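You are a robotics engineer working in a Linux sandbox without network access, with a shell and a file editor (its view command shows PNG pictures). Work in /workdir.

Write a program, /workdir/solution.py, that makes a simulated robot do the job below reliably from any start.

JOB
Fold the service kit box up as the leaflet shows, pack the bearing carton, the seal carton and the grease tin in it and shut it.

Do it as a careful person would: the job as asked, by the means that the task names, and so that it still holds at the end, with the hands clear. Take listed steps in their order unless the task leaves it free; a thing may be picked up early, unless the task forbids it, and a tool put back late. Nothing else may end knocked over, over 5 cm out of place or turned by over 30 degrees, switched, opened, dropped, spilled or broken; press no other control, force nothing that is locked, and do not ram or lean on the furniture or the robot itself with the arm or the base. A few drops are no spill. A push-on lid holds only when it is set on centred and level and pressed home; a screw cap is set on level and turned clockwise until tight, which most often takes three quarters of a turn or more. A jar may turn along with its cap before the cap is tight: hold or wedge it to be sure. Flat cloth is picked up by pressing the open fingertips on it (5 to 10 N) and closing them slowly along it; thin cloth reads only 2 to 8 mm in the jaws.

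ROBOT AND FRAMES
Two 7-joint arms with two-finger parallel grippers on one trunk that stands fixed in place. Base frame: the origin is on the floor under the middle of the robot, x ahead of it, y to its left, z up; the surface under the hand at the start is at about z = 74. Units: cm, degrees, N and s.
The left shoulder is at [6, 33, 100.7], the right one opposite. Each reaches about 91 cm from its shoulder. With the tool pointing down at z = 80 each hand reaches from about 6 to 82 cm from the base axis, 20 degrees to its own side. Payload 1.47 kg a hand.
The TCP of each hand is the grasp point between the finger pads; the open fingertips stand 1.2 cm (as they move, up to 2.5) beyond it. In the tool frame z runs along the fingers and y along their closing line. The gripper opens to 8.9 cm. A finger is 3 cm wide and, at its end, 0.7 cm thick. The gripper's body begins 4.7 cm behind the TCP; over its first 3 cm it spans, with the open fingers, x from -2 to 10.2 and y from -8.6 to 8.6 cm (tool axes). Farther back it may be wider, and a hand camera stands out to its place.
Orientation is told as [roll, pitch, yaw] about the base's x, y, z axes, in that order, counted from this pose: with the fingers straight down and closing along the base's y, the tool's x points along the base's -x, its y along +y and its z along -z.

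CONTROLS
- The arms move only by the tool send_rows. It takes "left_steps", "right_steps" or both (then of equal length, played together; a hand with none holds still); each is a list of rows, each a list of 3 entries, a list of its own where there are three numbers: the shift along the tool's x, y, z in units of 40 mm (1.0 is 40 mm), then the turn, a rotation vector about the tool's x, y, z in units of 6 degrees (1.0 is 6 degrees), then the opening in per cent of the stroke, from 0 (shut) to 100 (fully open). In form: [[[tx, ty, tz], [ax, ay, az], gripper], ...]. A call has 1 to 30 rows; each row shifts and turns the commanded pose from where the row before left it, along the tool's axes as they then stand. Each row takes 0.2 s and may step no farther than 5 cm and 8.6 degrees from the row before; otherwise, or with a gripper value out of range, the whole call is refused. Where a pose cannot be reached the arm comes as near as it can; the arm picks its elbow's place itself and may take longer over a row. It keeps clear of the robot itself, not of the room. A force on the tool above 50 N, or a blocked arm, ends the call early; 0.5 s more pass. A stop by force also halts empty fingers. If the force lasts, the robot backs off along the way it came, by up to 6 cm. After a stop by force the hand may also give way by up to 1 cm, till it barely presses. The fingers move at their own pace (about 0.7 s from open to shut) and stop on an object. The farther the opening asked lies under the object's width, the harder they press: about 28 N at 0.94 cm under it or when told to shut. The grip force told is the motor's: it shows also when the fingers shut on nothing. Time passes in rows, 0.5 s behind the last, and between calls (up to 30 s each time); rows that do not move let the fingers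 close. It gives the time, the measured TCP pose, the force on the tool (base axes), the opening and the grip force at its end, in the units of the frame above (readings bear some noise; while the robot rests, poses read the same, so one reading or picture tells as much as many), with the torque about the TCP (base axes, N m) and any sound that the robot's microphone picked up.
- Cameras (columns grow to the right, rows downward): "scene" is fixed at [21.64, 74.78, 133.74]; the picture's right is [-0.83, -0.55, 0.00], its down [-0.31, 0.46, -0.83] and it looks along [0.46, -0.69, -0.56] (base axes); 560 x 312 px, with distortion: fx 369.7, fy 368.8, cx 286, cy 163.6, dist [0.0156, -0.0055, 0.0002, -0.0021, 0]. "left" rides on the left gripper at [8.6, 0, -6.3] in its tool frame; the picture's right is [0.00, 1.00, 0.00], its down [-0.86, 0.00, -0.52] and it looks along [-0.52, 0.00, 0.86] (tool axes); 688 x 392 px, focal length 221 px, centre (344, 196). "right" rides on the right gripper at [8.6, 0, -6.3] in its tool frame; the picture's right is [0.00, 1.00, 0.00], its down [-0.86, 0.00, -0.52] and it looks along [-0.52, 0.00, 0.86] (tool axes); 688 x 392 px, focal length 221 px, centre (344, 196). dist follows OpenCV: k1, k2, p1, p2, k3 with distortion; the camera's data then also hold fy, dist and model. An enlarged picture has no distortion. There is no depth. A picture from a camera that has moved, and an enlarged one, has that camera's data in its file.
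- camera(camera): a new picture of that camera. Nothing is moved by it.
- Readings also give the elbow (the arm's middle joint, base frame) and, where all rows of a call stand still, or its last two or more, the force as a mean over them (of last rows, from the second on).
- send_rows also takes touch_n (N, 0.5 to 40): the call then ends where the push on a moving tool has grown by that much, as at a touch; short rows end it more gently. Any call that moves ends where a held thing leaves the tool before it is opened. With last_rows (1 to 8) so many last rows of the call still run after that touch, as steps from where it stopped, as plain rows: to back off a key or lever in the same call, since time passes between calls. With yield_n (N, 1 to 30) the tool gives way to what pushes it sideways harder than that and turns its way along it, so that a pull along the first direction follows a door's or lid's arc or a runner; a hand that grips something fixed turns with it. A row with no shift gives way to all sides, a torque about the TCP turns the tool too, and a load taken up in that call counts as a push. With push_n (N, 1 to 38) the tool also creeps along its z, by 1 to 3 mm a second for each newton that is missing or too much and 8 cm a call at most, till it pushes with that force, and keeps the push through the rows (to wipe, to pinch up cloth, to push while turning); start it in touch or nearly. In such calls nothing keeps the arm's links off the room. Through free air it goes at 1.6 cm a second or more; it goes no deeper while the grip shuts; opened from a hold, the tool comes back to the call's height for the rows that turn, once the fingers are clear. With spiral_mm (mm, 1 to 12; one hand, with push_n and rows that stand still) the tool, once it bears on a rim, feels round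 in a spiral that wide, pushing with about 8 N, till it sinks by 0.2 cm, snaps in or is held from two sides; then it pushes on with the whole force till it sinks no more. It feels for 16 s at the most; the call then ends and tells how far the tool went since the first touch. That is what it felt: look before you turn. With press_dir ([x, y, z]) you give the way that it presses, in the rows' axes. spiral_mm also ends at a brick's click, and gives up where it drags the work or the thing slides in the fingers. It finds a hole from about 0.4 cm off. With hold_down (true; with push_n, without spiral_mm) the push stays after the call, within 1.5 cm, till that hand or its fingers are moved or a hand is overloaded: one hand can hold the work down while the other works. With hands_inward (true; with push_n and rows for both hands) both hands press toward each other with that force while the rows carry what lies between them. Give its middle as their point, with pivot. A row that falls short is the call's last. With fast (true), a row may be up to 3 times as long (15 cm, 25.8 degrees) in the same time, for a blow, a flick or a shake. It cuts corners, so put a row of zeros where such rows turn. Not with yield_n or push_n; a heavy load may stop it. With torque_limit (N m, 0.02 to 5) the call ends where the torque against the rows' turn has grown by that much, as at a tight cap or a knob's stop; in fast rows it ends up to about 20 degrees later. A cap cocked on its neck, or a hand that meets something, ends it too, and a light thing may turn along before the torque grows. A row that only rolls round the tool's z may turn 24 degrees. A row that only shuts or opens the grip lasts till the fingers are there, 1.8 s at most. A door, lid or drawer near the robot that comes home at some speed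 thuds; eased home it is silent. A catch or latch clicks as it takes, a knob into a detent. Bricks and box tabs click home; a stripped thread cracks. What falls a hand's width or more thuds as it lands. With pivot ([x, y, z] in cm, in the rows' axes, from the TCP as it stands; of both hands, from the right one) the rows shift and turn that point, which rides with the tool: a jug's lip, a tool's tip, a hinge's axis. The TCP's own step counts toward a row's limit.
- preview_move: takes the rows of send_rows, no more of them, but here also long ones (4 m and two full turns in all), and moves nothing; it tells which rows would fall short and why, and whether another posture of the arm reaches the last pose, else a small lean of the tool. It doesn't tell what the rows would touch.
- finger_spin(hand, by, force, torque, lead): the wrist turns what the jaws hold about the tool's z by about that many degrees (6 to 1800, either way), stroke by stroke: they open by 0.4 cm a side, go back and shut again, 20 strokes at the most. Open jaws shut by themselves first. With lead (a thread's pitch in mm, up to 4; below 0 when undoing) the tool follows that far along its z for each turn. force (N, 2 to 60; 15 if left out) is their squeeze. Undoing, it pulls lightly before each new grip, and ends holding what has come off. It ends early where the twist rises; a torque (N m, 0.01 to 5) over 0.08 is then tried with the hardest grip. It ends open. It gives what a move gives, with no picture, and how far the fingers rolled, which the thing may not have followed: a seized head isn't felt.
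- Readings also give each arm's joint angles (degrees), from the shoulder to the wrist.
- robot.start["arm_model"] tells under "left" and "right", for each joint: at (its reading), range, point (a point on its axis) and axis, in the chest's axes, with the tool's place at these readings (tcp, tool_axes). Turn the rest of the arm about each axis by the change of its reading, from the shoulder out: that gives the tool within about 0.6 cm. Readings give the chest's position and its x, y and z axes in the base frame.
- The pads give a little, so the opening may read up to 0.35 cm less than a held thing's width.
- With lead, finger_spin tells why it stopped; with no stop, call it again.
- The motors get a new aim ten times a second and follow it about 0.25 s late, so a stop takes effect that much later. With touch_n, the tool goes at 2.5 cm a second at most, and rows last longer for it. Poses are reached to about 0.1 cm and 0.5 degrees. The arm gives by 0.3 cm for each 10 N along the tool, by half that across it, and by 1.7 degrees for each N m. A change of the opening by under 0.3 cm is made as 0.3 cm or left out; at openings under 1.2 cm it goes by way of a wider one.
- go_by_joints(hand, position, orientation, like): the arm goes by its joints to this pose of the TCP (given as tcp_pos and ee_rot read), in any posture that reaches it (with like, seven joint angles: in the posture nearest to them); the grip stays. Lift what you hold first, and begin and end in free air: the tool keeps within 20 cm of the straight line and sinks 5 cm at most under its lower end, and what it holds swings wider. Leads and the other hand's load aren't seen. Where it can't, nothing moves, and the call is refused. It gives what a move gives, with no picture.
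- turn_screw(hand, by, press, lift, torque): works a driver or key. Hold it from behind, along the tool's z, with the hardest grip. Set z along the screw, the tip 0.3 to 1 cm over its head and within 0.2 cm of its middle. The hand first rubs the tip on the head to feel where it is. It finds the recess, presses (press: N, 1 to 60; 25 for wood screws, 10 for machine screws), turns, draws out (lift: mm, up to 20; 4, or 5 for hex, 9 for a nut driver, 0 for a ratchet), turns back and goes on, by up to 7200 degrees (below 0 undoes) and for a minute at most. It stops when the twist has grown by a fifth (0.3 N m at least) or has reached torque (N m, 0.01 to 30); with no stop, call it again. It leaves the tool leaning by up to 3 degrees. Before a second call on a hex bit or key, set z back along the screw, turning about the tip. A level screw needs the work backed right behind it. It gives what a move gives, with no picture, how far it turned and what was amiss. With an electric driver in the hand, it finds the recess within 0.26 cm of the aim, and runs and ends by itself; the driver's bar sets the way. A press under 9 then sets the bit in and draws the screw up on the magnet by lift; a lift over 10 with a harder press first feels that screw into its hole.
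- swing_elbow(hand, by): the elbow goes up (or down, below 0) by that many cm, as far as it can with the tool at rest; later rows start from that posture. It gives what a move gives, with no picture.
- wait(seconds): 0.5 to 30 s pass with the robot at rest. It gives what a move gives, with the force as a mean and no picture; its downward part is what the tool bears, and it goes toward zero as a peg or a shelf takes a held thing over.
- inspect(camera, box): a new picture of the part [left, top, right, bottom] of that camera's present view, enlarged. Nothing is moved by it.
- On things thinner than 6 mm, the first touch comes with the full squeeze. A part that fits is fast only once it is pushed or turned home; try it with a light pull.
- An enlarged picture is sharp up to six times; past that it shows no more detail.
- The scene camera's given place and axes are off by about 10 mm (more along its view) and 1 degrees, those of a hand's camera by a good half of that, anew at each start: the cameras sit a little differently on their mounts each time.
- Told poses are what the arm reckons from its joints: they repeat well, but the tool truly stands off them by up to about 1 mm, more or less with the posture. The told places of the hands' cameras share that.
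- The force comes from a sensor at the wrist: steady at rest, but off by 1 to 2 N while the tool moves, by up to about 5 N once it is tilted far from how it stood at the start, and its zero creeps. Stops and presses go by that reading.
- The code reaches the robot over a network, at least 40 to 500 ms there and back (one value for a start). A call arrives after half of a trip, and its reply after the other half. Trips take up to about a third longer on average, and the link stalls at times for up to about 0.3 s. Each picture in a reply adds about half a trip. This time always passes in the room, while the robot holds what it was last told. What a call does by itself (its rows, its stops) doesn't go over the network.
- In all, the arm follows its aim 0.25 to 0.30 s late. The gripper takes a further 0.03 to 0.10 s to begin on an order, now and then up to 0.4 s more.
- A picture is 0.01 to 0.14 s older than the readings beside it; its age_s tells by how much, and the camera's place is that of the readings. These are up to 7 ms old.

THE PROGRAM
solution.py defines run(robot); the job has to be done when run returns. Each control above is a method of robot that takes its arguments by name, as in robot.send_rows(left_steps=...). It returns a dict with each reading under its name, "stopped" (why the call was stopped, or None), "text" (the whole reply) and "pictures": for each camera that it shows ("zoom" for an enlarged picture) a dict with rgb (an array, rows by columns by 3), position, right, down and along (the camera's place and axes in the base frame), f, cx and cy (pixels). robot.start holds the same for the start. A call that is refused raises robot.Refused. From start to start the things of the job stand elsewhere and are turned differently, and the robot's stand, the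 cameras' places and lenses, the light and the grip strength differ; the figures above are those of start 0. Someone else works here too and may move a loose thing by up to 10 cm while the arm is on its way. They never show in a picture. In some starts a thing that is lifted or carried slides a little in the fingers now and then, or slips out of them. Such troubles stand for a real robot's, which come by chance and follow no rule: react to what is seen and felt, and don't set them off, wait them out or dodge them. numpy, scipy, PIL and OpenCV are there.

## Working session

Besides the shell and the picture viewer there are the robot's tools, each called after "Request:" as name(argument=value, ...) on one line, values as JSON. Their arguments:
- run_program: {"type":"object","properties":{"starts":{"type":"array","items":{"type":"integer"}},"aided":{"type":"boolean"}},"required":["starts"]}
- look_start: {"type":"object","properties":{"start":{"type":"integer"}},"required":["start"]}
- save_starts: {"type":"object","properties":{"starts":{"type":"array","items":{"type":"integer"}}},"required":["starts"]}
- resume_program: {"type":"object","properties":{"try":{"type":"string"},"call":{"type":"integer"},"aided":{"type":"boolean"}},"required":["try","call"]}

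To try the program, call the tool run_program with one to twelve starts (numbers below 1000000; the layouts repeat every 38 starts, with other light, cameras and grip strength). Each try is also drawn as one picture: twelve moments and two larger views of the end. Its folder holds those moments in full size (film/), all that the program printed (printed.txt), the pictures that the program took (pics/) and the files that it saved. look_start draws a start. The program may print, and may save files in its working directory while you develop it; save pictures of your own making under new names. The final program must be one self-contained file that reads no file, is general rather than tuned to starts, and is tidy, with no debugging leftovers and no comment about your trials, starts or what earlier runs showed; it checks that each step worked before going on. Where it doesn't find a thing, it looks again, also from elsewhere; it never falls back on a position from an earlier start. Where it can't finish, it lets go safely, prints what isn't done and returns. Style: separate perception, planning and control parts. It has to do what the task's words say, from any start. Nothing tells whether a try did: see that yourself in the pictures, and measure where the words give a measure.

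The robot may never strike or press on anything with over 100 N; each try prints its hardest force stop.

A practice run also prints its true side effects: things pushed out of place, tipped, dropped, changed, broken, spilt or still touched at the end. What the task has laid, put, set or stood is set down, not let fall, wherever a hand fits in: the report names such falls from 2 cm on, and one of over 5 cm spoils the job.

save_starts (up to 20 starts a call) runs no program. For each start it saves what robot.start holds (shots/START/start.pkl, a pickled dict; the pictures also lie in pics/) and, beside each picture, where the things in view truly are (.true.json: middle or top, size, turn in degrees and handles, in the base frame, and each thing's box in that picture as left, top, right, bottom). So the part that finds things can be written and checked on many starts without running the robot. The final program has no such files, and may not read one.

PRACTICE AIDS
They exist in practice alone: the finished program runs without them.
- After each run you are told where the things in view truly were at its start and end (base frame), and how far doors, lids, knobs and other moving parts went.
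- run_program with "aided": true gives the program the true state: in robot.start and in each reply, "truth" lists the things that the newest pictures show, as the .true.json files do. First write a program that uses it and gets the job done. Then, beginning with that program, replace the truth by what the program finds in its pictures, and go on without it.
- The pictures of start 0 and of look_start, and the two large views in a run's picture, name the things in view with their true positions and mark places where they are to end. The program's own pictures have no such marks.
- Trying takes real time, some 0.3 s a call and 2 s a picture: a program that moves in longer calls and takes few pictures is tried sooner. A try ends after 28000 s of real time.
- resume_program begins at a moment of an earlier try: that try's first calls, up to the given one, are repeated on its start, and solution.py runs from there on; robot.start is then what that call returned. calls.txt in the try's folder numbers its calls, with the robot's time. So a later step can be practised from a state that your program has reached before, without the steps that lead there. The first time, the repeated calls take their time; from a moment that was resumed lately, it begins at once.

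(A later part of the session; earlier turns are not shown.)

```bash
cd /workdir; cat src/e_plan.py src/b_arm.py
```

```text
# ======================================================================
# Planning: tool poses at the box
# ======================================================================

class Crease:
    """A cross-section through a level crease: s runs inward from it and z up from the table."""

    def __init__(self, origin, inward, camera, length):
        self.origin, self.inward, self.camera, self.length = origin, inward, camera, length

    def direction(self, q):
        return self.inward * q[0] + UP * q[1]

    def point(self, q):
        return self.origin + self.direction(q)

    def section(self, point):
        return vec((point - self.origin) @ self.inward, point[2] - self.origin[2])

    @staticmethod
    def on(angle, radius, out=CARD / 2):
        """A point on the outer face of the panel when it is folded by this angle."""
        return vec(-radius * cos(angle) - out * sin(angle), CARD / 2 + radius * sin(angle) - out * cos(angle))

    def grip(self, q, tilt=0.0, opening=0.0, offset=0.0):
        """The pose with the point that lies offset cm inward along the line of the fingertips at q."""
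        axes = tool_axes(-self.inward * sin(tilt) - UP * cos(tilt), self.camera)
        return tips_at(self.point(np.array(q) - offset * vec(cos(tilt), -sin(tilt))), axes, opening)

    def prod(self, q):
        """The pose with the inner corner of the shut fingertips at q."""
        return self.grip(q, offset=TIP_THICKNESS)

    def span(self, outer, inner):
        """The pose with one fingertip at each of two points."""
        gap = np.array(inner) - outer
        return self.grip(outer, -np.degrees(np.arctan2(gap[1], gap[0])), np.linalg.norm(gap), -np.linalg.norm(gap) / 2)


def crease_of(box, name):
    """The cross-section in which a panel is raised, with the camera on the working hand's side."""
    panel = PANELS[name]
    along, camera, length = {"side": ((0, -3), (0, -1), WALL), "wing": ((0, 22), (0, 1), WING_DEPTH),
                             "wall": ((0, 0), (1, 0), 8.15), "flap": ((0, 0), (1, 0), FLAP_DEPTH)}[name.split()[-1]]
    return Crease(box.point(*(panel.hinge[:2] + along)), -box.direction(*panel.outward), box.direction(*camera), length)


def leaning(box, lean, camera):
    """Tool axes with the wrist leaning by (u, v) for each cm of height and the camera toward (u, v)."""
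    return tool_axes(-UP - box.direction(*lean), box.direction(*camera))


def pressing(box, spot, lean, camera):
    """The pose in which the lowest corner of the shut fingertips stands on a spot.

    Close to the robot the hand leans outward, since a straight wrist cannot press evenly."""
    axes = leaning(box, (max(lean[0], np.interp(box.point(*spot)[0], (39, 48), (0.13, -0.12))), lean[1]), camera)
    return tips_at(box.point(*spot), axes, 0.0, -TIP_HALF_WIDTH * np.sign(axes[2, 0]) * (abs(axes[2, 0]) > 0.02))


def astride_side(box, k, v, lean, opening, outward=0.0):
    """The pose for pinching a side, leaning by degrees toward +v; outward tilts it with the side."""
    axes = leaning(box, (0, np.tan(np.radians(lean))), (0, np.sign(lean)))
    pose = tips_at(box.point(k * SIDE_U, v, 1.5 + TIP_HALF_WIDTH * abs(sin(lean))), axes, opening)
    return tilted_with_side(box, k, pose, outward)


def tilted_with_side(box, k, pose, degrees):
    return swung(pose, box.point(k * SIDE_U, 0, CARD / 2), np.cross(UP, box.direction(k, 0)), degrees)


def astride_front(box, k, opening):
    """The pose for pinching the front wall at one end, leaning toward that end."""
    return tips_at(box.point(6 * k, -EAR_V, 2.1), leaning(box, (0.36 * k, 0), (1, 0)), opening)


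def behind_ear(box, k, e, angle, gap=0.0):
    """The pose with one finger's back on an ear at this angle; past 90 the other finger backs the side."""
    hinge, axes = vec(k * SIDE_U, e * EAR_V), leaning(box, (0, 0), (0, e))
    along, outer = vec(-k * sin(angle), e * cos(angle)), vec(k * cos(angle), e * sin(angle))
    finger = hinge + 2.7 * along + outer * (CARD / 2 + gap + np.abs(outer) @ (TIP_THICKNESS / 2, TIP_HALF_WIDTH))
    face = finger[0] + k * TIP_THICKNESS / 2
    if angle > 90:
        opening = max(k * (hinge[0] - face) + CARD / 2 + np.interp(angle, (95, 125), (1.5, 0.05)) + gap, 0.3)
    else:
        opening = np.interp(angle, (0, 50), (1.5, 4.05 + gap))
    middle = box.point(face + k * opening / 2, finger[1], 2.3)
    return tips_at(tilted_with_side(box, k, (middle, axes), EAR_LEAN)[0],
                   tilted_with_side(box, k, (middle, axes), np.interp(angle, (60, 120), (0, EAR_LEAN)))[1], opening)


def behind_lid(box, wall, lid, radius, lean, gap=0.0):
    """The pose with the shut fingertips on the outside of the lid, radius cm from its crease."""
    along, outer = vec(0, cos(wall + lid), sin(wall + lid)), vec(0, sin(wall + lid), -cos(wall + lid))
    crease = vec(0, FRONT_V + WALL * cos(wall), CARD / 2 + WALL * sin(wall))
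    axes = leaning(box, (0, np.tan(np.radians(lean))), (0, -1))
    stand_off = CARD / 2 + gap + TIP_HALF_WIDTH * abs(axes[:, 0] @ box.direction(*outer))
    return tips_at(box.point(*(crease + radius * along + stand_off * outer)), axes)


# ======================================================================
# Planning: the work place, and ways for the blank and the things
# ======================================================================

EAR_LEAN = 7.0
SLOTS = {"bearing carton": (-3.3, -2.1), "seal carton": (3.6, -2.1), "grease tin": (0.0, 4.3)}
BLANK = (-13.0, -16.6), (13.0, 30.3)
WORK_ZONE = (-19.0, -28.0), (19.0, 39.0)
LID_ZONE = (-14.5, 5.0), (14.5, 36.0)
LOW_CARRY, WALL_CARRY, CARRY_HOVER = 2.6, 4.75, 12.0


class Bench:
    """The free room on the table, and the plans that depend on it."""

    def __init__(self, clear, edge):
        self.edge = edge
        self.room = cv2.distanceTransform(np.uint8(clear), cv2.DIST_L2, 5) * Ground.CELL
        cells = Ground.CORNER + Ground.CELL * np.argwhere(cv2.dilate(np.uint8(clear), np.ones((3, 3))) > clear)
        self.fence = cells[(cells[:, 0] > edge + 25) & (np.abs(cells[:, 1]) < 52)]

    def room_at(self, points):
        return self.room[tuple(Ground.cells(points).T)]

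    def work_place(self, lid_side):
        """Where the blank is folded: square to the robot, between both arms and clear of the leaflet."""
        ahead = self.fence[np.abs(self.fence[:, 1] - 2 * lid_side) < 24, 0]
        return vec(max(min(52.5, ahead.min(initial=99) - 21), self.edge + 14.8), -5.5 * lid_side, 0)

    def slide(self, box, goal):
        """Places on the way to the goal that keep the blank off the leaflet and on the table."""
        def way(pull, share):
            middle = box.place + (goal - box.place) * share + vec(pull, 0, 0)
            return [*np.linspace(box.place, middle, 9)[1:], *np.linspace(middle, goal, 13)[1:]]

        def cost(places):
            boxes = [box.at(place) for place in places]
            gap = min(outside(b.local(np.c_[self.fence, self.fence[:, :1]]), BLANK).min(initial=9) for b in boxes)
            nearest = min(b.point(u, v)[0] for b in boxes for u, v in ((-5, -3), (-5, 20)))
            return -10 * min(gap, 3) + 10 * max(self.edge + 2 - nearest, 0) + np.abs(np.diff(places, axis=0)[:, 0]).sum() / 10

        return min((way(pull, share) for pull in (0, -3, -6)
                    for share in ((0.4, 0.4, 0.4), (0.8, 0, 0), (0, 0, 0.8), (0.8, 0, 0.8))), key=cost)

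    def in_the_way(self, points, boxes):
        """Which points lie in the work zone of the last box or in the sweep of the others."""
        return np.any([outside(boxes[-1].local(points), WORK_ZONE) < 0]
                      + [outside(box.local(points), BLANK) < 4.5 for box in boxes], axis=0)

    def free_spot(self, thing, others, boxes):
        """A near and handy spot to which a thing can be put aside."""
        spots = np.array([(x, y, TABLE) for x in range(30, 67, 2) for y in range(-54, 55, 2)], float)
        good = self.room_at(spots) > 6.5
        for shift in (vec(0, 2.5, 0), vec(0, -2.5, 0), vec(2.5, 0, 0), vec(-2.5, 0, 0)):
            good &= ~self.in_the_way(spots + shift, boxes)
        for other in others:
            good &= np.linalg.norm(spots - other.foot, axis=1) > 10.5
        if not good.any():
            raise Trouble(f"there is no room to put the {thing.kind.name} aside")
        spots = spots[good]
        return spots[(np.linalg.norm(spots - thing.foot, axis=1) + 3 * np.maximum(36 - spots[:, 0], 0)).argmin()]

    def carry_ways(self, box, start, end):
        """The best ways for a thing's foot, with their costs: low over the table, round the raised lid, else over it."""
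        vias = [[], [vec(end[0], start[1], TABLE)]]
        for u in (15, -15, 19, -19):
            vias += [[box.point(u, 4.5)], [box.point(u, 36.5), box.point(u, 4.5)]]
        ways = []
        for via in vias:
            stops = [start, *via, end]
            points = np.vstack([np.linspace(a, b, int(np.linalg.norm(b - a) / 2.5) + 2) for a, b in zip(stops, stops[1:])])
            local, far = box.local(points), np.linalg.norm(points - start, axis=1) > 6
            near_walls = outside(local, BLANK if box.angles["back wall"] < 8 else ((-9.5, -8.5), (9.5, 9))) < 8
            points[:, 2] = TABLE + np.where(near_walls & (box.angles["far side"] > 8), WALL_CARRY, LOW_CARRY)
            over_lid = box.angles["back wall"] >= 8 and (outside(local, LID_ZONE) < 0).any()
            if over_lid:
                points[:, 2] = TABLE + 7 + 19 * sin(box.angles["back wall"])
            tight = np.maximum(4.5 - self.room_at(points[far]), 0).max(initial=0)
            close = max(34 - points[far, 0].min(initial=99), 0)
            ways.append((len(points) / 40 + 8 * over_lid + 0.3 * tight + 0.1 * close, points))
        return sorted(ways, key=lambda way: way[0])[:4]

    def obstacles(self, box, others):
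        frames = box.frames()
        clouds = [flat @ frames[name][0].T + frames[name][1] for name, (flat, _) in RIMS.items()]
        clouds = [cloud[cloud[:, 2] > TABLE + 0.6] for cloud in clouds]
        clouds += [np.c_[self.fence + (0.6 * z, 0), np.full(len(self.fence), TABLE + z)] for z in (1, 6, 11, 16)]
        for other in others:
            top = other.corners()[len(other.corners()) // 2:]
            clouds += [top + (np.roll(top, 1, 0) - top) * share for share in (0, 0.25, 0.5, 0.75)]
        return np.vstack(clouds)

    def clear_of_walls(self, box, thing):
        """A thing on its edge, with its foot shifted to where the open fingers pass the walls beside it."""
        axes, obstacles = turn(UP, thing.yaw) @ tool_axes(-UP, vec(1, 0, 0)), self.obstacles(box, [])

        def merit(shift):
            pose = tips_at(thing.foot + shift + UP * 1.7, axes, thing.kind.width + 2)
            return min(hand_clearance(pose, pose[2], obstacles), 0.35) - 0.1 * np.linalg.norm(shift)

        shifts = [axes @ (out, along, 0) for out in np.arange(0, 1.5, 0.2) for along in np.arange(-1.2, 1.3, 0.2)]
        return Thing(thing.kind, thing.foot + max(shifts, key=merit), thing.yaw, on_edge=True)


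class Carry:
    """A way of taking a thing: held low by its sides, with the hand leaning about its closing line."""

    def __init__(self, thing, yaw, end_yaw, lean, way, goal):
        self.thing, self.yaw, self.end_yaw, self.lean, self.way, self.goal = thing, yaw, end_yaw, lean, way, goal
        self.width = thing.kind.width
        self.axes = tool_axes(vec(-sin(lean), 0, -cos(lean)), vec(1, 0, 0))

    def pose(self, foot, share=0.0):
        """The pose with the thing's foot at a place and this share of the turn made."""
        axes = turn(UP, self.yaw + share * wrap(self.end_yaw - self.yaw)) @ self.axes
        across = np.clip(self.lean / 35, -1.1, 1.1)
        height = 1.4 if self.thing.on_edge else 0.25 + (TIP_HALF_WIDTH - abs(across)) * abs(sin(self.lean))
        return tips_at(foot + UP * height, axes, self.width, across)[:2]

    def landing(self):
        """The pose just over the goal. A thing on its edge is tipped there so far that it will lie top up."""
        pose, yaw = self.pose(self.goal + UP * 1.3, 1), self.thing.yaw
        return swung(pose, pose[0], vec(sin(yaw), -cos(yaw), 0), 34 * self.thing.on_edge)

    def route(self):
        shares = np.interp(range(len(self.way)), (1, np.clip(len(self.way) - 1, 2, 8)), (0, 1))
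        return [self.pose(point, share) for point, share in zip(self.way, shares)] + [self.pose(self.way[-1], 1)]

    def poses(self, foot):
        """All that the hand goes through, from over the thing to over the goal."""
        grab, release = self.pose(foot), raised(self.landing(), -1.3)
        return [raised(grab, CARRY_HOVER), grab, *self.route()[1:-1:2], release, raised(release, CARRY_HOVER)]

    def crowding(self, poses, obstacles):
        """How much room the hand lacks at the start, at the goal and on the way."""
        rooms = (hand_clearance(poses[1], self.width + 2, obstacles), hand_clearance(poses[-2], self.width + 0.9, obstacles),
                 min(hand_clearance(raised(pose, 0.6), self.width, obstacles) for pose in poses[2:-2]))
        return np.maximum(1.2 - np.array(rooms), 0).sum()


def hand_clearance(pose, opening, obstacles):
    """The least distance from the open hand to any of these points."""
    local = (obstacles - pose[0]) @ pose[1]
    local = local[(np.abs(local[:, :2]) < 13).all(1)]
    local[:, 1] = np.abs(local[:, 1])
    parts = (((-1.5, opening / 2, -1), (1.5, opening / 2 + 1, 2.5)), ((-1.6, 0, -4.7), (1.6, opening / 2 + 3.2, -1)),
             ((-2, -1, -9), (10.2, 8.6, -4.7)), ((-5, -1, -25), (5, 5, -9)))
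    return min(outside(local, part).min(initial=9) for part in parts)


def stretches(arm, poses):
    return np.array([np.linalg.norm(arm.model.reach(*pose)) for pose in poses])


def strain(arm, poses):
    """How near an arm comes to the ends of its joints in these poses."""
    stretch, postures = stretches(arm, poses), []
    for i in sorted({0, 1, stretch.argmin(), stretch.argmax(), len(poses) // 2, len(poses) - 2}):
        postures.append(arm.model.posture(*poses[i]))
        if postures[-1] is None:
            return np.inf
    elbow, wrist, roll = np.array(postures)[:, [3, 5, 6]].T
    return (max(np.abs(roll).max() - 140, 0) / 10 + 20 * (np.ptp(roll) > 220) + max(15 - wrist.min(), 0) / 10
            + max(elbow.max() - 166, 0) / 5 + max(40 - elbow.min(), 0) / 4)


def plan_transfer(arms, bench, box, thing, others, goal, goal_yaw):
    """Choose the hand and the way of taking a thing to a goal; goal_yaw lines its sides up there."""
    obstacles, options = bench.obstacles(box, others), []
    yaws = np.arange(0, 360, 30) if thing.kind.round else thing.yaw + np.arange(0, 360, 90)
    leans = (0, 10, -10, 18, -20) + (-30, -40, -50) * int(thing.foot[0] > 68)
    if thing.on_edge:
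        yaws, leans = thing.yaw + vec(0, 180), (0,)
    for (cost, way), yaw, lean in product(bench.carry_ways(box, thing.foot, goal), yaws[np.abs(wrap(yaws)) < 140], leans):
        for swing in (0,) if goal_yaw is None else (goal_yaw - yaw) % 90 - vec(0, 90):
            carry = Carry(thing, yaw, yaw + swing, lean, way, goal)
            poses = carry.poses(thing.foot)
            awkward = abs(lean) / 60 + (abs(wrap(yaw)) + abs(wrap(yaw + swing)) + 2 * abs(swing)) / 600
            for arm in arms:
                stretch, crossing = stretches(arm, poses).max(), max(-arm.side * thing.foot[1] - 5, 0)
                if stretch < 72.5 and (crowding := carry.crowding(poses, obstacles)) < 5:
                    options.append((cost + awkward + crowding + max(stretch - 69, 0) / 2 + crossing / 5, arm, carry, poses))
    best, least = None, 15
    for cost, arm, carry, poses in sorted(options, key=lambda option: option[0])[:60]:
        if cost < least and (total := cost + strain(arm, poses)) < least:
            best, least = (arm, carry), total
    if not best:
        raise Trouble(f"the {thing.kind.name} is out of reach")
    return best


# ======================================================================
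# Control: the arms
# ======================================================================

class Rig:
    """The robot with its latest readings and its two arms."""

    def __init__(self, robot):
        self.robot = robot
        self.reading = dict(robot.start)
        self.clicks = 0
        self.arms = {hand: Arm(self, hand) for hand in HANDS}

    def call(self, control, **arguments):
        reply = getattr(self.robot, control)(**arguments)
        self.reading.update(reply)
        self.clicks += sum(line.count("click") for line in re.findall(r"heard:.*", reply["text"]))
        for hand, arm in self.arms.items():
            if f"({hand} hand)" in (reply["stopped"] or "") and hand + "_steps" not in arguments:
                arm.aim = arm.pose
        return reply

    def together(self, ways):
        """Play one way of equal length for each arm; gives why it stopped early, or None."""
        for first in range(0, len(next(iter(ways.values()))), 30):
            parts = {arm: way[first:first + 30] for arm, way in ways.items()}
            stopped = self.call("send_rows", **{arm.hand + "_steps": arm.rows(part) for arm, part in parts.items()})["stopped"]
            for arm, part in parts.items():
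                arm.aim = arm.pose if stopped else tuple(part[-1][:2])
            if stopped:
                return stopped
        return None


class Arm:
    """One arm. It keeps the pose last asked for, since rows count from there."""

    def __init__(self, rig, hand):
        self.rig, self.hand = rig, hand
        start = rig.reading
        self.side = 1.0 if hand == "left" else -1.0
        self.model = Kinematics(start["arm_model"][hand], np.array(start["chest position"]), start["chest axes"])
        self.aim = self.pose
        self.opening = min(self.width, STROKE)
        self.way_out = []
        self.duty = None

    def read(self, name):
        return np.array(self.rig.reading[f"{self.hand}_{name}"], float)

    @property
    def pose(self):
        return self.read("tcp_pos"), Rotation.from_euler("xyz", self.read("ee_rot"), degrees=True).as_matrix() @ TOOL_DOWN

    @property
    def force(self):
        return self.read("contact_force")

    @property
    def width(self):
        return float(self.read("width"))

    @property
    def tip(self):
        position, axes = self.pose
        return position + axes[:, 2] * tip_length(self.width)

    def over(self, pose):
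        return np.linalg.norm((pose[0] - self.aim[0])[:2]) < 2.5

    def rows(self, way):
        (p, a), opening, rows = self.aim, self.opening, []
        for q, b, *rest in way:
            opening = rest[0] if rest else opening
            rows.append([(a.T @ (q - p) / 4).tolist(), (np.degrees(rotvec(a.T @ b)) / 6).tolist(),
                         float(np.clip(100 * opening / STROKE, 0, 100))])
            p, a = q, b
        return rows

    def follow(self, way, heed_grip=False, **options):
        """Play a list of (position, axes[, opening]); gives why it stopped early, or None.

        Card that leaves the fingers ends the way only with heed_grip."""
        way = [pose for start, end in zip([self.aim] + way, way) for pose in between(start, end, 4.5, 8.4)]
        while way:
            part, way = way[:30], way[30:]
            rows = self.rows(part)
            reply = self.rig.call("send_rows", **{self.hand + "_steps": rows}, **options)
            stopped = reply["stopped"]
            if not stopped:
                self.aim, self.opening = tuple(part[-1][:2]), rows[-1][2] * STROKE / 100
                if "short by" in reply["text"] and np.linalg.norm(self.pose[0] - self.aim[0]) > 1.5:
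                    self.aim = self.pose
                    return "out of reach"
                continue
            found = re.search(r"in row (\d+)", stopped)
            row = min(int(found.group(1)), len(part)) - 1 if found else len(part) - 1
            self.opening = rows[row][2] * STROKE / 100
            before, after = (self.aim if row == 0 else part[row - 1]), part[row]
            line = after[0] - before[0]
            if "row's line" in stopped and line @ line > 1e-8:
                share = (self.pose[0] - before[0]) @ line / (line @ line)
                spin = rotvec(before[1].T @ after[1]) * np.clip(share, 0, 1)
                self.aim = before[0] + line * share, before[1] @ spun(spin)
            else:
                self.aim = self.pose
            if heed_grip or "left the tool" not in stopped:
                return stopped
            rest = part[row + 1:] or part[-1:]
            way = between(self.aim, rest[0], 4.5, 8.4) + rest[1:] + way
        return None

    def sweep(self, way, **options):
        """Play a way that has to run to its end."""
        stopped = self.follow(way, **options)
        if stopped:
            raise Trouble(f"the {self.hand} hand was stopped: {stopped}")

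    def line(self, pose, rows=1, step=3.0):
        return between(self.aim, pose, step, rows=rows)

    def shift(self, by, rows=1, step=3.0, **options):
        return self.follow(self.line((self.aim[0] + by, self.aim[1]), rows, step), **options)

    def rise(self, z, opening=None):
        """Go straight up to this height, if below it."""
        opening = self.opening if opening is None else opening
        if self.aim[0][2] < z - 0.5 or abs(opening - self.opening) > 0.3:
            self.follow(self.line((vec(*self.aim[0][:2], max(z, self.aim[0][2])), self.aim[1], opening), 2))

    def travel(self, position, axes, work=None):
        """Go through free air to a pose, in the plain posture that suits the place of the work there."""
        postures = (self.model.posture(place, axes) for place in (work, position) if place is not None)
        posture = next((posture for posture in postures if posture is not None), None)
        if posture is None:
            raise Trouble(f"the {self.hand} hand cannot reach {np.round(position, 1)}")
        angles = Rotation.from_matrix(axes @ TOOL_DOWN).as_euler("xyz", degrees=True)
        try:
            self.rig.call("go_by_joints", hand=self.hand, position=position.tolist(),
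                          orientation=angles.tolist(), like=posture.tolist())
        except self.rig.robot.Refused:
            self.follow(self.line((position, axes)))
        if np.linalg.norm(self.pose[0] - position) > 0.6:
            self.aim = self.pose
            raise Trouble(f"the {self.hand} hand did not get to {np.round(position, 1)}")
        self.aim = position, axes

    def loaded(self, pose, force, point):
        """What to ask for so that the tool stands at a pose while a force bears on a point of it."""
        shift, spin = self.model.give(self.read("joint angles"), force, np.cross(point - pose[0], force) / 100)
        return (pose[0] - shift, spun(-spin) @ pose[1]) + tuple(pose[2:])

    def touch(self, by, newtons=3.0, step=0.3):
        """Move until something is felt; tells whether it was."""
        return self.shift(by, step=step, touch_n=newtons) is not None

    def press_down(self, newtons, point):
        """From a touch, press straight down and keep the force while the other hand works."""
        pose = self.pose
        goal = self.loaded(pose, newtons * UP, point)
        self.way_out = between(goal, pose, rows=4) + [raised(pose, z) for z in (0.3, 0.6)]
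        self.follow(self.line(goal, 4))
        way = unit(goal[0] - pose[0])
        self.rig.call("send_rows", **{self.hand + "_steps": self.rows([self.aim] * 2)},
                      push_n=-newtons * way[2], hold_down=True, press_dir=(self.aim[1].T @ way).tolist())

    def let_go(self, rise=9.0):
        """Undo a press or a pinch the way it was put on, so that nothing is dragged, and rise."""
        way, self.way_out, self.duty = self.way_out, [], None
        if way:
            if self.follow(way + between(way[-1], raised(way[-1], rise), rows=4)):
                self.shift(UP * rise, 4)
            self.aim = self.pose
```

```bash
cd /workdir; cat src/f_skill.py
```

```text
# ======================================================================
# Control: what the hands do to the box and the things
# ======================================================================

HOVER = TABLE + 12.0
SLIP = vec(0.1, 0.1, 1.5)


class Hands:
    """Both hands and their cameras. One hand works from the box's front end, the other from its lid end."""

    def __init__(self, robot):
        self.rig, self.eyes = Rig(robot), Eyes(robot)
        self.arms = list(self.rig.arms.values())
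        self.front = self.back = self.bench = None

    @property
    def box(self):
        return self.eyes.box

    def other(self, arm):
        return self.front if arm is self.back else self.back

    # ------------------------------------------------------------------ looking

    def survey(self):
        """Find the blank, the things and the free table, from several places."""
        eyes = self.eyes
        pictures = list(eyes.pictures)
        for trial in range(3):
            if not eyes.find_blank(pictures):
                pictures = self.view_table(46 + 6 * trial, 22, (-1, 0))
                eyes.find_blank(pictures)
            self.back, self.front = self.arms[::self.box.lid_side]
            for height, turned in ((28, False), (18, True)):
                for arm, v in ((self.front, -12), (self.back, 26)):
                    x, y, z = self.box.point(-5, v, height)
                    arm.travel(vec(np.clip(x, 36, 60), arm.side * max(arm.side * y, 8), z),
                               tool_axes(-UP, vec(0, arm.side, 0) if turned else vec(1, 0, 0)))
                pictures += eyes.take()
            if eyes.find_blank(pictures):
                break
            pictures = list(eyes.pictures)
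        else:
            raise Trouble("the blank was not found")
        pictures += self.view_table(44, 36, (-1, 0))
        eyes.map_table(pictures)
        self.bench = Bench(eyes.clear, eyes.edge)

    def view_table(self, x, y, camera):
        """Pictures from high above both ends of the table."""
        for arm in self.arms:
            arm.let_go()
            arm.rise(TABLE + 28, STROKE)
            arm.travel(vec(x, arm.side * y, TABLE + 28), tool_axes(-UP, vec(camera[0], arm.side * camera[1], 0)))
        return self.eyes.take()

    def look(self, *scans, shapes=({},)):
        """See with the free hands where the box lies now; if that fails, look again from above its ends."""
        free = [arm for arm in self.arms if not arm.way_out]
        for height in (None, 20, 28):
            for arm in free if height else ():
                self.park(arm, height)
            self.eyes.take([arm.hand for arm in free])
            if self.eyes.follow_box(scans, shapes):
                return
        raise Trouble("the box does not look as it should")

    def find(self, kind):
        """Where a thing lies now. If the newest pictures do not show it, look from elsewhere; it may be on its edge."""
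        for trial in range(4):
            if trial:
                self.lay_flat(kind)
            found = find_thing(kind, self.eyes.pictures)
            for view in ((44, 36, (-1, 0)), (46, 16, (0, 1)), (58, 30, (1, 0)), (58, 20, (-1, 0))):
                found = found or find_thing(kind, self.view_table(*view))
            if found:
                self.eyes.things[kind.name] = found
                return found
        raise Trouble(f"the {kind.name} was not found")

    # ------------------------------------------------------------------ getting there

    def park(self, arm, height=20):
        """Wait beyond the hand's own end of the box, looking at it."""
        e = 1 if arm is self.back else -1
        spot = vec(np.clip(self.box.origin[0], 38, 56), arm.side * max(24, arm.side * self.box.point(0, 6 + 26 * e)[1]), TABLE + height)
        arm.let_go()
        if np.linalg.norm(arm.aim[0] - spot) > 3 or arm.aim[1][1, 0] * arm.side < 0.95:
            arm.rise(HOVER + 2, STROKE)
            arm.travel(spot, tool_axes(-UP, vec(0, arm.side, 0)))

    def step_back(self, arm, v, height=15):
        """Draw a hand back over the middle line of the box, without turning it."""
        arm.let_go(6)
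        lifted = vec(*arm.aim[0][:2], max(arm.aim[0][2], TABLE + 10))
        arm.follow([(lifted, arm.aim[1])] + between((lifted, arm.aim[1]), (self.box.point(0, v, height), arm.aim[1], 0.0)))

    def approach(self, arm, pose_at, height=HOVER):
        """Bring a hand over a pose at the box. Unless the box is held, look once more: it may have moved."""
        arm.let_go()
        for looks_left in (2, 1, 0):
            position, axes, opening = pose_at(self.box)
            arm.rise(height, opening)
            arm.travel(vec(*position[:2], max(position[2] + 5, height)), axes, position)
            if looks_left and not self.other(arm).way_out:
                self.look()
            if arm.over(pose_at(self.box)):
                break
        return pose_at(self.box)

    def hold(self, arm, spot, lean, newtons, camera=None):
        """Pin the card down at a spot with the shut fingertips."""
        if arm.duty == spot and arm.force[2] > newtons / 2:
            return
        self.park(self.other(arm))
        pose = self.approach(arm, lambda box: pressing(box, spot, lean, camera or (0, np.sign(lean[1]))))
        arm.sweep(arm.line(raised(pose, 0.7), 5))
        arm.touch(-UP * 1.6)
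        arm.press_down(newtons, self.box.point(*spot))
        arm.duty = spot
        self.look()

    def pinch(self, arm, pose_at, upright_at=None):
        """Take a wall between the fingers. pose_at(box, opening) gives the pose."""
        pose = self.approach(arm, lambda box: pose_at(box, 4.0), TABLE + 10)
        arm.sweep(arm.line(raised(pose, 3.5), 3) + between(raised(pose, 3.5), pose, rows=4))
        arm.way_out = [(upright_at or pose_at)(self.box, opening) for opening in (0.0, 0.0, 0.0, 1.0, 2.5, 4.0, 4.0)]
        arm.follow(arm.line(pose_at(self.box, 0.0), 6))
        if not 0.1 < arm.width < 1.5:
            raise Trouble("the wall is not between the fingers")

    # ------------------------------------------------------------------ moving the blank

    def drag(self, goal):
        """Slide the box over the table under the fingertips of both hands."""
        u = np.clip(self.bench.edge + 4 - min(self.box.point(0, v)[0] for v in (-3, 20)), -5, 0)
        grips = {self.front: ((u, -3, CARD), (0, -0.25), (0, -1)), self.back: ((u, 20, CARD), (0, 0.25), (0, 1))}
        for looks_left in (1, 0):
            for arm in sorted(grips, key=lambda arm: arm.side * (arm.aim[0][1] - self.box.point(*grips[arm][0])[1])):
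                position, axes, _ = pressing(self.box, *grips[arm])
                arm.rise(HOVER, 0.0)
                arm.travel(vec(*position[:2], HOVER), axes, position)
            if looks_left:
                self.look()
            if all(arm.over(pressing(self.box, *grip)) for arm, grip in grips.items()):
                break
        box = self.box
        for arm, grip in grips.items():
            arm.sweep(arm.line(raised(pressing(box, *grip), 0.7), 4))
            arm.touch(-UP * 1.6)
        pressed = {arm: arm.loaded(arm.pose, 9 * UP, box.point(*grip[0])) for arm, grip in grips.items()}
        boxes = [box] * 2 + [box.at(place) for place in self.bench.slide(box, goal + np.clip(goal - box.place, -SLIP, SLIP))]

        def riding(pose, to):
            rotation = to.axes @ box.axes.T
            return (to.origin + rotation @ (pose[0] - box.origin), rotation @ pose[1]) + tuple(pose[2:])

        stopped = self.rig.together({arm: [riding(pressed[arm], to) for to in boxes] for arm in grips})
        for arm in grips:
            arm.way_out = [raised(arm.aim, 0.5), raised(arm.aim, 1.0)]
            arm.let_go(12)
        if not stopped:
            self.eyes.box = box.at(goal)
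        self.look()

    # ------------------------------------------------------------------ breaking a crease

    def heave(self, arm, push=9.0, end=45.0, tilt=4.0, opening=5.0, dip=0.08):
        """With the far side pinned, lever the whole blank up by its near edge, held by friction."""
        def crease_at(box):
            return Crease(box.point(SIDE_U, 0), box.direction(1, 0), box.direction(0, -1), 2 * SIDE_U + WALL)

        def finger(q):
            return crease.grip(q, -tilt, opening, -opening / 2)

        def arc(angle, give):
            along, across = vec(cos(angle), -sin(angle)), vec(sin(angle), cos(angle))
            q = crease.on(angle, length, CARD / 2 - corner - 0.01) + give * along - (0, dip * (angle == 0))
            return arm.loaded(finger(q), -crease.direction(push * along + 1.2 * min(1, angle / 12) * across), crease.point(q))

        def pushing(angle):
            return (unloaded - arm.force) @ crease.direction((cos(angle), -sin(angle)))

        crease, corner = crease_at(self.box), TIP_THICKNESS * sin(tilt)
        length = crease.length
        self.approach(arm, lambda box: finger((-length - 0.5, 0)))
        arm.sweep(arm.line(finger((-length - 0.5, corner + 1)), 4))
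        unloaded = arm.force
        arm.sweep(arm.line(finger((-length - 0.5, corner - 0.1)), 4))
        crease.origin[2] = arm.tip[2] - arm.width / 2 * sin(tilt) - corner
        for s in np.arange(-0.3, 1.0, 0.2):
            arm.sweep(arm.line(finger((s - length, corner - dip)), 2))
            if pushing(0) > 3:
                break
        crease.origin += crease.inward * (crease.section(arm.tip)[0] - arm.width / 2 * cos(tilt) + length)
        give = 0.0
        for _ in range(4):
            arm.sweep(arm.line(arc(0, give), 4))
            if abs(push - pushing(0)) < 1:
                break
            give += np.clip((push - pushing(0)) * 0.05, -0.3, 0.3)
        angles = np.r_[0, 1.5, 4, 7, 10, 13, 16, 20, np.arange(25, end, 5), end]
        for start, stop in zip(angles, angles[1:]):
            arm.sweep([arc(angle, give) for angle in np.linspace(start, stop, 7)[1:]])
            if pushing(stop) < 0.3:
                arm.shift(-crease.inward * 2.5 + UP * 2, 3)
                return
            give += np.clip((push - pushing(stop)) * 0.04, -0.15, 0.15)
        way = [arc(angle, give * angle / end) for angle in np.linspace(end, 8, 24)[1:]]
        arm.follow(way + between(way[-1], (way[-1][0] - crease.inward * 2.5, way[-1][1]), rows=6))

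    def tip_over(self, arm, name, degrees, lift=0.0):
        """With a panel pinned by the other hand, turn the pinched box about that panel's crease."""
        panel, start = PANELS[name], arm.aim
        centre, axis = self.box.point(*panel.hinge), np.cross(UP, self.box.direction(*panel.outward))

        def arc(first, last):
            return [raised(swung(start, centre, axis, angle), lift * sin(angle))
                    for angle in np.linspace(first, last, int(abs(last - first) / 2.2) + 2)[1:]]

        arm.follow(arc(0, degrees))
        reached = np.degrees(np.linalg.norm(rotvec(start[1].T @ arm.aim[1])))
        self.other(arm).let_go()
        arm.follow(arc(reached, 0))
        arm.let_go(7)

    # ------------------------------------------------------------------ folding

    def lift(self, arm, name, newtons, tilt=15.0, opening=7.0):
        """Raise a panel whose edge already stands off the table upright, on a slanted fingertip."""
        crease = crease_of(self.box, name)
        length, face = crease.length, vec(-sin(tilt), cos(tilt))
        rest = max(self.box.angles[name], np.degrees(0.6 / length))

        def finger(q):
            return crease.grip(q, -tilt, opening, -opening / 2)

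        depth = min(1.0, (crease.on(rest, length)[1] - TIP_THICKNESS * sin(tilt) - 0.05) / cos(tilt))
        start = crease.on(rest, length) - face * depth - (0.7, 0)
        self.approach(arm, lambda box: finger(start))
        way = arm.line(finger(start + (0, 1.5)), 4) + between(finger(start + (0, 1.5)), finger(start), rows=3)
        for angle in np.r_[rest, rest, np.arange(rest + 3, 90, 4), 90]:
            late = np.clip((angle - 45) / (45 - tilt), 0, 1)
            slope = (tilt + 14) * (1 - late) + (90 - angle) * late
            force = newtons * min(1, (angle - rest + 1) / 12) / sin(slope + angle) * (1 + 0.15 * late)
            q = (crease.on(angle, length) - face * (depth * (1 - late) + 0.8 * late) if angle < 90 - tilt
                 else crease.on(angle, length - 0.8))
            way.append(arm.loaded(finger(q), -force * crease.direction((cos(slope), sin(slope))), crease.point(q)))
        arm.follow(way)
        arm.shift(-crease.inward * 3 + UP * 1.5, 3)

    def overbend(self, arm, name, peak, newtons=0.0, seconds=0.0):
        """Fold a raised panel inward past upright, and if asked press it flat for a while."""
        crease, rest = crease_of(self.box, name), min(self.box.angles[name], 85)
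        top = crease.length - 0.6
        start = crease.prod(crease.on(rest, top) - (1.0, 0))
        self.approach(arm, lambda box: start, TABLE + 8)
        way = [crease.prod(crease.on(angle, np.interp(angle, (110, 150), (top, top - 0.2))))
               for angle in np.r_[np.arange(rest, peak, 8), peak]]
        arm.sweep(arm.line(start, 4) + way)
        for _ in range(8):
            felt = arm.force[2]
            if not newtons or felt > newtons - 2:
                break
            there = vec(*way[-1][0][:2], arm.pose[0][2] - 0.25 * (felt < 12)), way[-1][1]
            arm.follow(arm.line(arm.loaded(there, min(newtons, felt + 14) * UP, arm.tip), 4))
        if seconds:
            self.rig.call("wait", seconds=seconds)
        arm.follow(arm.line(way[-1], 3) + way[::-1] + [start, raised(start, 3)])

    def fold_ear(self, arm, k, e, peak, start=-55, back_to=60):
        """Sweep an ear inward from outside while the other hand has its side."""
        first = self.approach(arm, lambda box: behind_ear(box, k, e, start, 1.2), TABLE + 10)
        arm.sweep(arm.line(raised(first, 3), 3) + between(raised(first, 3), first, rows=4))
        arm.follow([behind_ear(self.box, k, e, angle) for angle in np.r_[np.arange(start, peak, 8), peak]])
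        last = behind_ear(self.box, k, e, back_to)
        arm.follow([behind_ear(self.box, k, e, angle) for angle in np.arange(peak, back_to, -10)]
                   + [raised(last, z) for z in (0, 1, 2, 3, 4)])

    def hook_front(self, arm, degrees):
        """Push the front wall upright and bend its upper part over the ears."""
        crease, rest = crease_of(self.box, "front wall"), self.box.angles["front wall"]
        start = crease.prod(crease.on(rest, 7.3) - (1.2, 0))
        self.approach(arm, lambda box: start)
        way = [crease.prod(crease.on(angle, 7.3)) for angle in np.r_[np.arange(rest, 90, 8), 90]]
        for angle in np.r_[np.arange(8, degrees, 8), degrees]:
            q = vec(0, WALL) + crease.on(90 + angle, 3.6)
            way.append(arm.loaded(crease.prod(q), -5 * crease.direction((cos(angle), -sin(angle))), crease.point(q)))
        arm.follow(arm.line(start, 4) + way)
        arm.follow(way[-2::-2] + [start, raised(start, 3)])

    def roll_front(self, arm):
        """Hold the front wall up with one finger and roll the inner wall down inside with the other."""
        crease, angles = crease_of(self.box, "front wall"), self.box.angles
        rest, bent = angles["front wall"], np.clip(angles["wall top"] + angles["inner wall"] - 10, 25, 80)
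        wide = 8.6 * vec(cos(58), sin(58))

        def inner(total):
            top = min(90, bent + 10 + (total - bent - 10) * 0.7)
            return vec(0, WALL) + WALL_TOP * vec(sin(top), cos(top)) + crease.on(90 + total, 3.0)

        outer = crease.on(rest, 3.2) - (1.0, 0)
        start = crease.span(outer, outer + wide)
        back = (start[0] - 7 * start[1][:, 2],) + start[1:]
        self.approach(arm, lambda box: back)
        raising = [crease.span(crease.on(angle, 3.2), crease.on(angle, 3.2) + wide) for angle in np.linspace(rest, 86, 9)]
        outer = crease.on(85, 3.2)
        stages = [arm.line(back, 4) + between(back, start, rows=6) + raising,
                  [crease.span(outer, point) for point in np.linspace(outer + wide, inner(bent), 14)],
                  [crease.span((-0.15, min(np.interp(total, (bent, 90, 130), (3.3, 2.0, 1.6)), inner(total)[1])), inner(total))
                   for total in np.arange(bent, 136, 5)]]
        for s, z in ((3.2, 1.3), (2.9, 0.55), (2.4, 0.5), (2.0, 0.65), (1.6, 0.8), (1.2, 0.85), (0.8, 0.85), (0.3, 0.85)):
            stages.append(between(stages[-1][-1], crease.span((-0.1, z), (s, z)), rows=3))
        stopped = any(arm.follow(stage) for stage in stages)
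        arm.follow([arm.aim + (arm.opening + 1,)] * 3 if stopped else
                   [crease.span((outer, 0.6), (s, 0.6)) for outer, s in ((-0.3, 1.3),) * 3 + ((-1.5, 2.5),) * 3])
        arm.shift(-6 * arm.aim[1][:, 2])
        if stopped:
            raise Trouble("the front wall jammed")

    def seat_front(self, arm):
        """Press on the rolled wall till its tabs are in their slots; gives the height of its top."""
        crease = crease_of(self.box, "front wall")
        arm.sweep(arm.line(self.approach(arm, lambda box: crease.grip((0.6, 4.8))), 4))
        for z in np.arange(4.2, 2.6, -0.2):
            arm.follow(arm.line(crease.grip((0.6, z)), 2))
            if arm.force[2] > 27:
                break
        height = arm.tip[2] - TABLE
        arm.shift(UP * 6, 4)
        return height

    # ------------------------------------------------------------------ moving the things

    def hover_over(self, thing, goal_at, goal_yaw=None, back=0.0):
        """Plan how to take a thing and bring the hand over it, back cm away from its camera; gives hand and plan."""
        others = [other for name, other in self.eyes.things.items() if name != thing.kind.name]
        arm, carry = plan_transfer(self.arms, self.bench, self.box, thing, others, goal_at(thing, others), goal_yaw)
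        if arm.side * self.other(arm).aim[0][1] > -20:
            self.park(self.other(arm))
        position, axes = carry.pose(thing.foot)
        arm.rise(HOVER + 5, STROKE)
        arm.travel(position + UP * CARRY_HOVER - back * axes[:, 0], axes, position)
        return arm, carry

    def reach_for(self, kind, goal_at, goal_yaw):
        """Bring a hand over a thing and see that it still lies there; gives the hand and its plan."""
        thing, still = self.find(kind), False
        for _ in range(4):
            arm, carry = self.hover_over(thing, goal_at, goal_yaw)
            seen = find_thing(kind, self.eyes.take([arm.hand]))
            if still and not seen:
                return arm, carry
            before, thing = thing, self.find(kind)
            still = np.linalg.norm((thing.foot - before.foot)[:2]) < 1.5
            if still and seen:
                carry.yaw += 0 if kind.round else wrap(thing.yaw - carry.yaw, 90)
                carry.thing = thing
                return arm, carry
        raise Trouble(f"the {kind.name} keeps moving")

    def carry_over(self, arm, carry):
        """Carry a thing low over the table to its goal and set it down there, unless it is lost on the way."""
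        def held():
            return abs(arm.width - carry.width) < 0.45

        foot = carry.thing.foot
        foot = vec(*foot[:2], TABLE + CARD * (outside(self.box.local(foot), BLANK) < -2))
        if np.linalg.norm(foot - carry.goal) < 0.8:
            return
        grab = carry.pose(foot)
        arm.sweep(arm.line(raised(grab, 4) + (carry.width + 2,), 4))
        if not arm.follow(arm.line(raised(grab, 0.1), 10), touch_n=6.0):
            arm.follow([grab + (carry.width - 0.6,)] * 5)
        if held():
            way = [raised(grab, z) for z in np.linspace(0.3, carry.way[0][2] - foot[2], 4)] + carry.route()
            arm.follow(way + way[-1:] + between(way[-1], carry.landing(), rows=4), heed_grip=True)
        if held():
            arm.touch(-UP * (arm.tip[2] - TABLE - TIP_HALF_WIDTH * abs(arm.aim[1][2, 0]) - 0.05), 2.5, 0.2)
        arm.follow([arm.aim + (max(arm.width, carry.width) + 0.9,)] * 4)
        arm.shift(UP * CARRY_HOVER, 5)
        self.eyes.take([arm.hand])

    def transfer(self, kind, goal_at, goal_yaw=None):
        """Move a thing to the place that goal_at(thing, others) gives, and see where it has got to."""
        self.carry_over(*self.reach_for(kind, goal_at, goal_yaw))
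        self.find(kind)

    def lay_flat(self, kind):
        """Take a thing that stands on its edge by a wall and lay it down on the free table."""
        self.look()
        for back in (8.6, 8.6, 0.0):
            thing = self.bench.clear_of_walls(self.box, find_on_edge(kind, self.eyes.pictures, self.box))
            arm, carry = self.hover_over(thing, lambda thing, others: self.bench.free_spot(thing, others, [self.box]), None, back)
            if back:
                self.eyes.take([arm.hand])
        self.carry_over(arm, carry)

    # ------------------------------------------------------------------ shutting

    def shut_lid(self):
        """Bring the lid over, tuck its flap in behind the front wall and press it down."""
        front, back = self.front, self.back
        self.park(back)
        rim = 0, -8.3, 4.1
        pose = self.approach(front, lambda box: tips_at(box.point(*rim), leaning(box, (0, -0.3), (0, -1)), 0.0, -0.9))
        front.sweep(front.line(raised(pose, 0.7), 4))
        front.touch(-UP * 1.5)
        front.press_down(22, self.box.point(*rim))
        box = self.box
        wall, lid = box.angles["back wall"], max(box.angles["lid"], 0)

        def on_lid(angle):
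            return behind_lid(box, 91, angle, 5, 25)

        def flap_pusher(v):
            return tips_at(box.point(0, v, 4.4), leaning(box, (0, 0), (0, -1)), 0.0, -TIP_HALF_WIDTH)

        def flap_is_in():
            return back.tip[2] - TABLE < 5.2

        first = behind_lid(box, wall, lid, 14, 55, 1.5)
        out = (first[0] - 5 * first[1][:, 2] + box.direction(0, 3),) + first[1:]
        back.rise(HOVER, 0.0)
        back.travel(*raised(out, 5)[:2])
        way = back.line(out) + between(out, first)
        way += [behind_lid(box, angle, lid, np.interp(angle, (40, 90), (14, 10)), 55) for angle in np.linspace(wall, 90, 20)]
        way += between(way[-1], behind_lid(box, 90, lid, 5, 55), rows=6)
        way += [behind_lid(box, 93, angle - 3, 5, np.interp(angle, (0, 60), (55, 25))) for angle in np.linspace(lid, 60, 20)]
        back.sweep(way)
        back.way_out = [raised(on_lid(60), 3)]
        front.let_go(0.1)
        front.shift(box.direction(0, -3.5))
        front.sweep(front.line(flap_pusher(-10.5)))
        back.sweep([on_lid(angle) for angle in np.linspace(60, 75, 6)])
        front.sweep(front.line(flap_pusher(-7.0), 14))
        front.way_out = [raised(flap_pusher(-10), 1)]
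        for v in (-7.0, -6.7, -6.4, -6.1):
            back.sweep([on_lid(77)] * 3)
            front.sweep(front.line(flap_pusher(v), 3))
            for angle in range(79, 108, 4):
                back.sweep([on_lid(angle)] * 3)
                if flap_is_in() or back.force[2] > 13:
                    break
            if not flap_is_in():
                front.sweep(front.line(flap_pusher(v - 0.7), 7))
            if flap_is_in():
                break
        else:
            raise Trouble("the flap does not go in")
        front.let_go(5)
        for angle in range(90, 112, 4):
            back.follow([on_lid(angle)] * 3)
            if back.force[2] > 12:
                break
        back.way_out = []
        back.shift(UP * 1.5, 6)

    def press_lid_home(self):
        """Press on the lid over its flap; gives the height at which it stands there."""
        arm = self.back
        self.step_back(self.front, -30, 18)
        pose = pressing(self.box, (0, -5, 6.5), (0, 0.3), (0, -1))
        arm.sweep(arm.line(pose, 5))
        arm.touch(-UP * 3.6, 8.0)
        height = arm.tip[2] - TABLE - TIP_HALF_WIDTH * abs(pose[1][2, 0])
        arm.shift(UP * 1.5, 4)
        return height
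```

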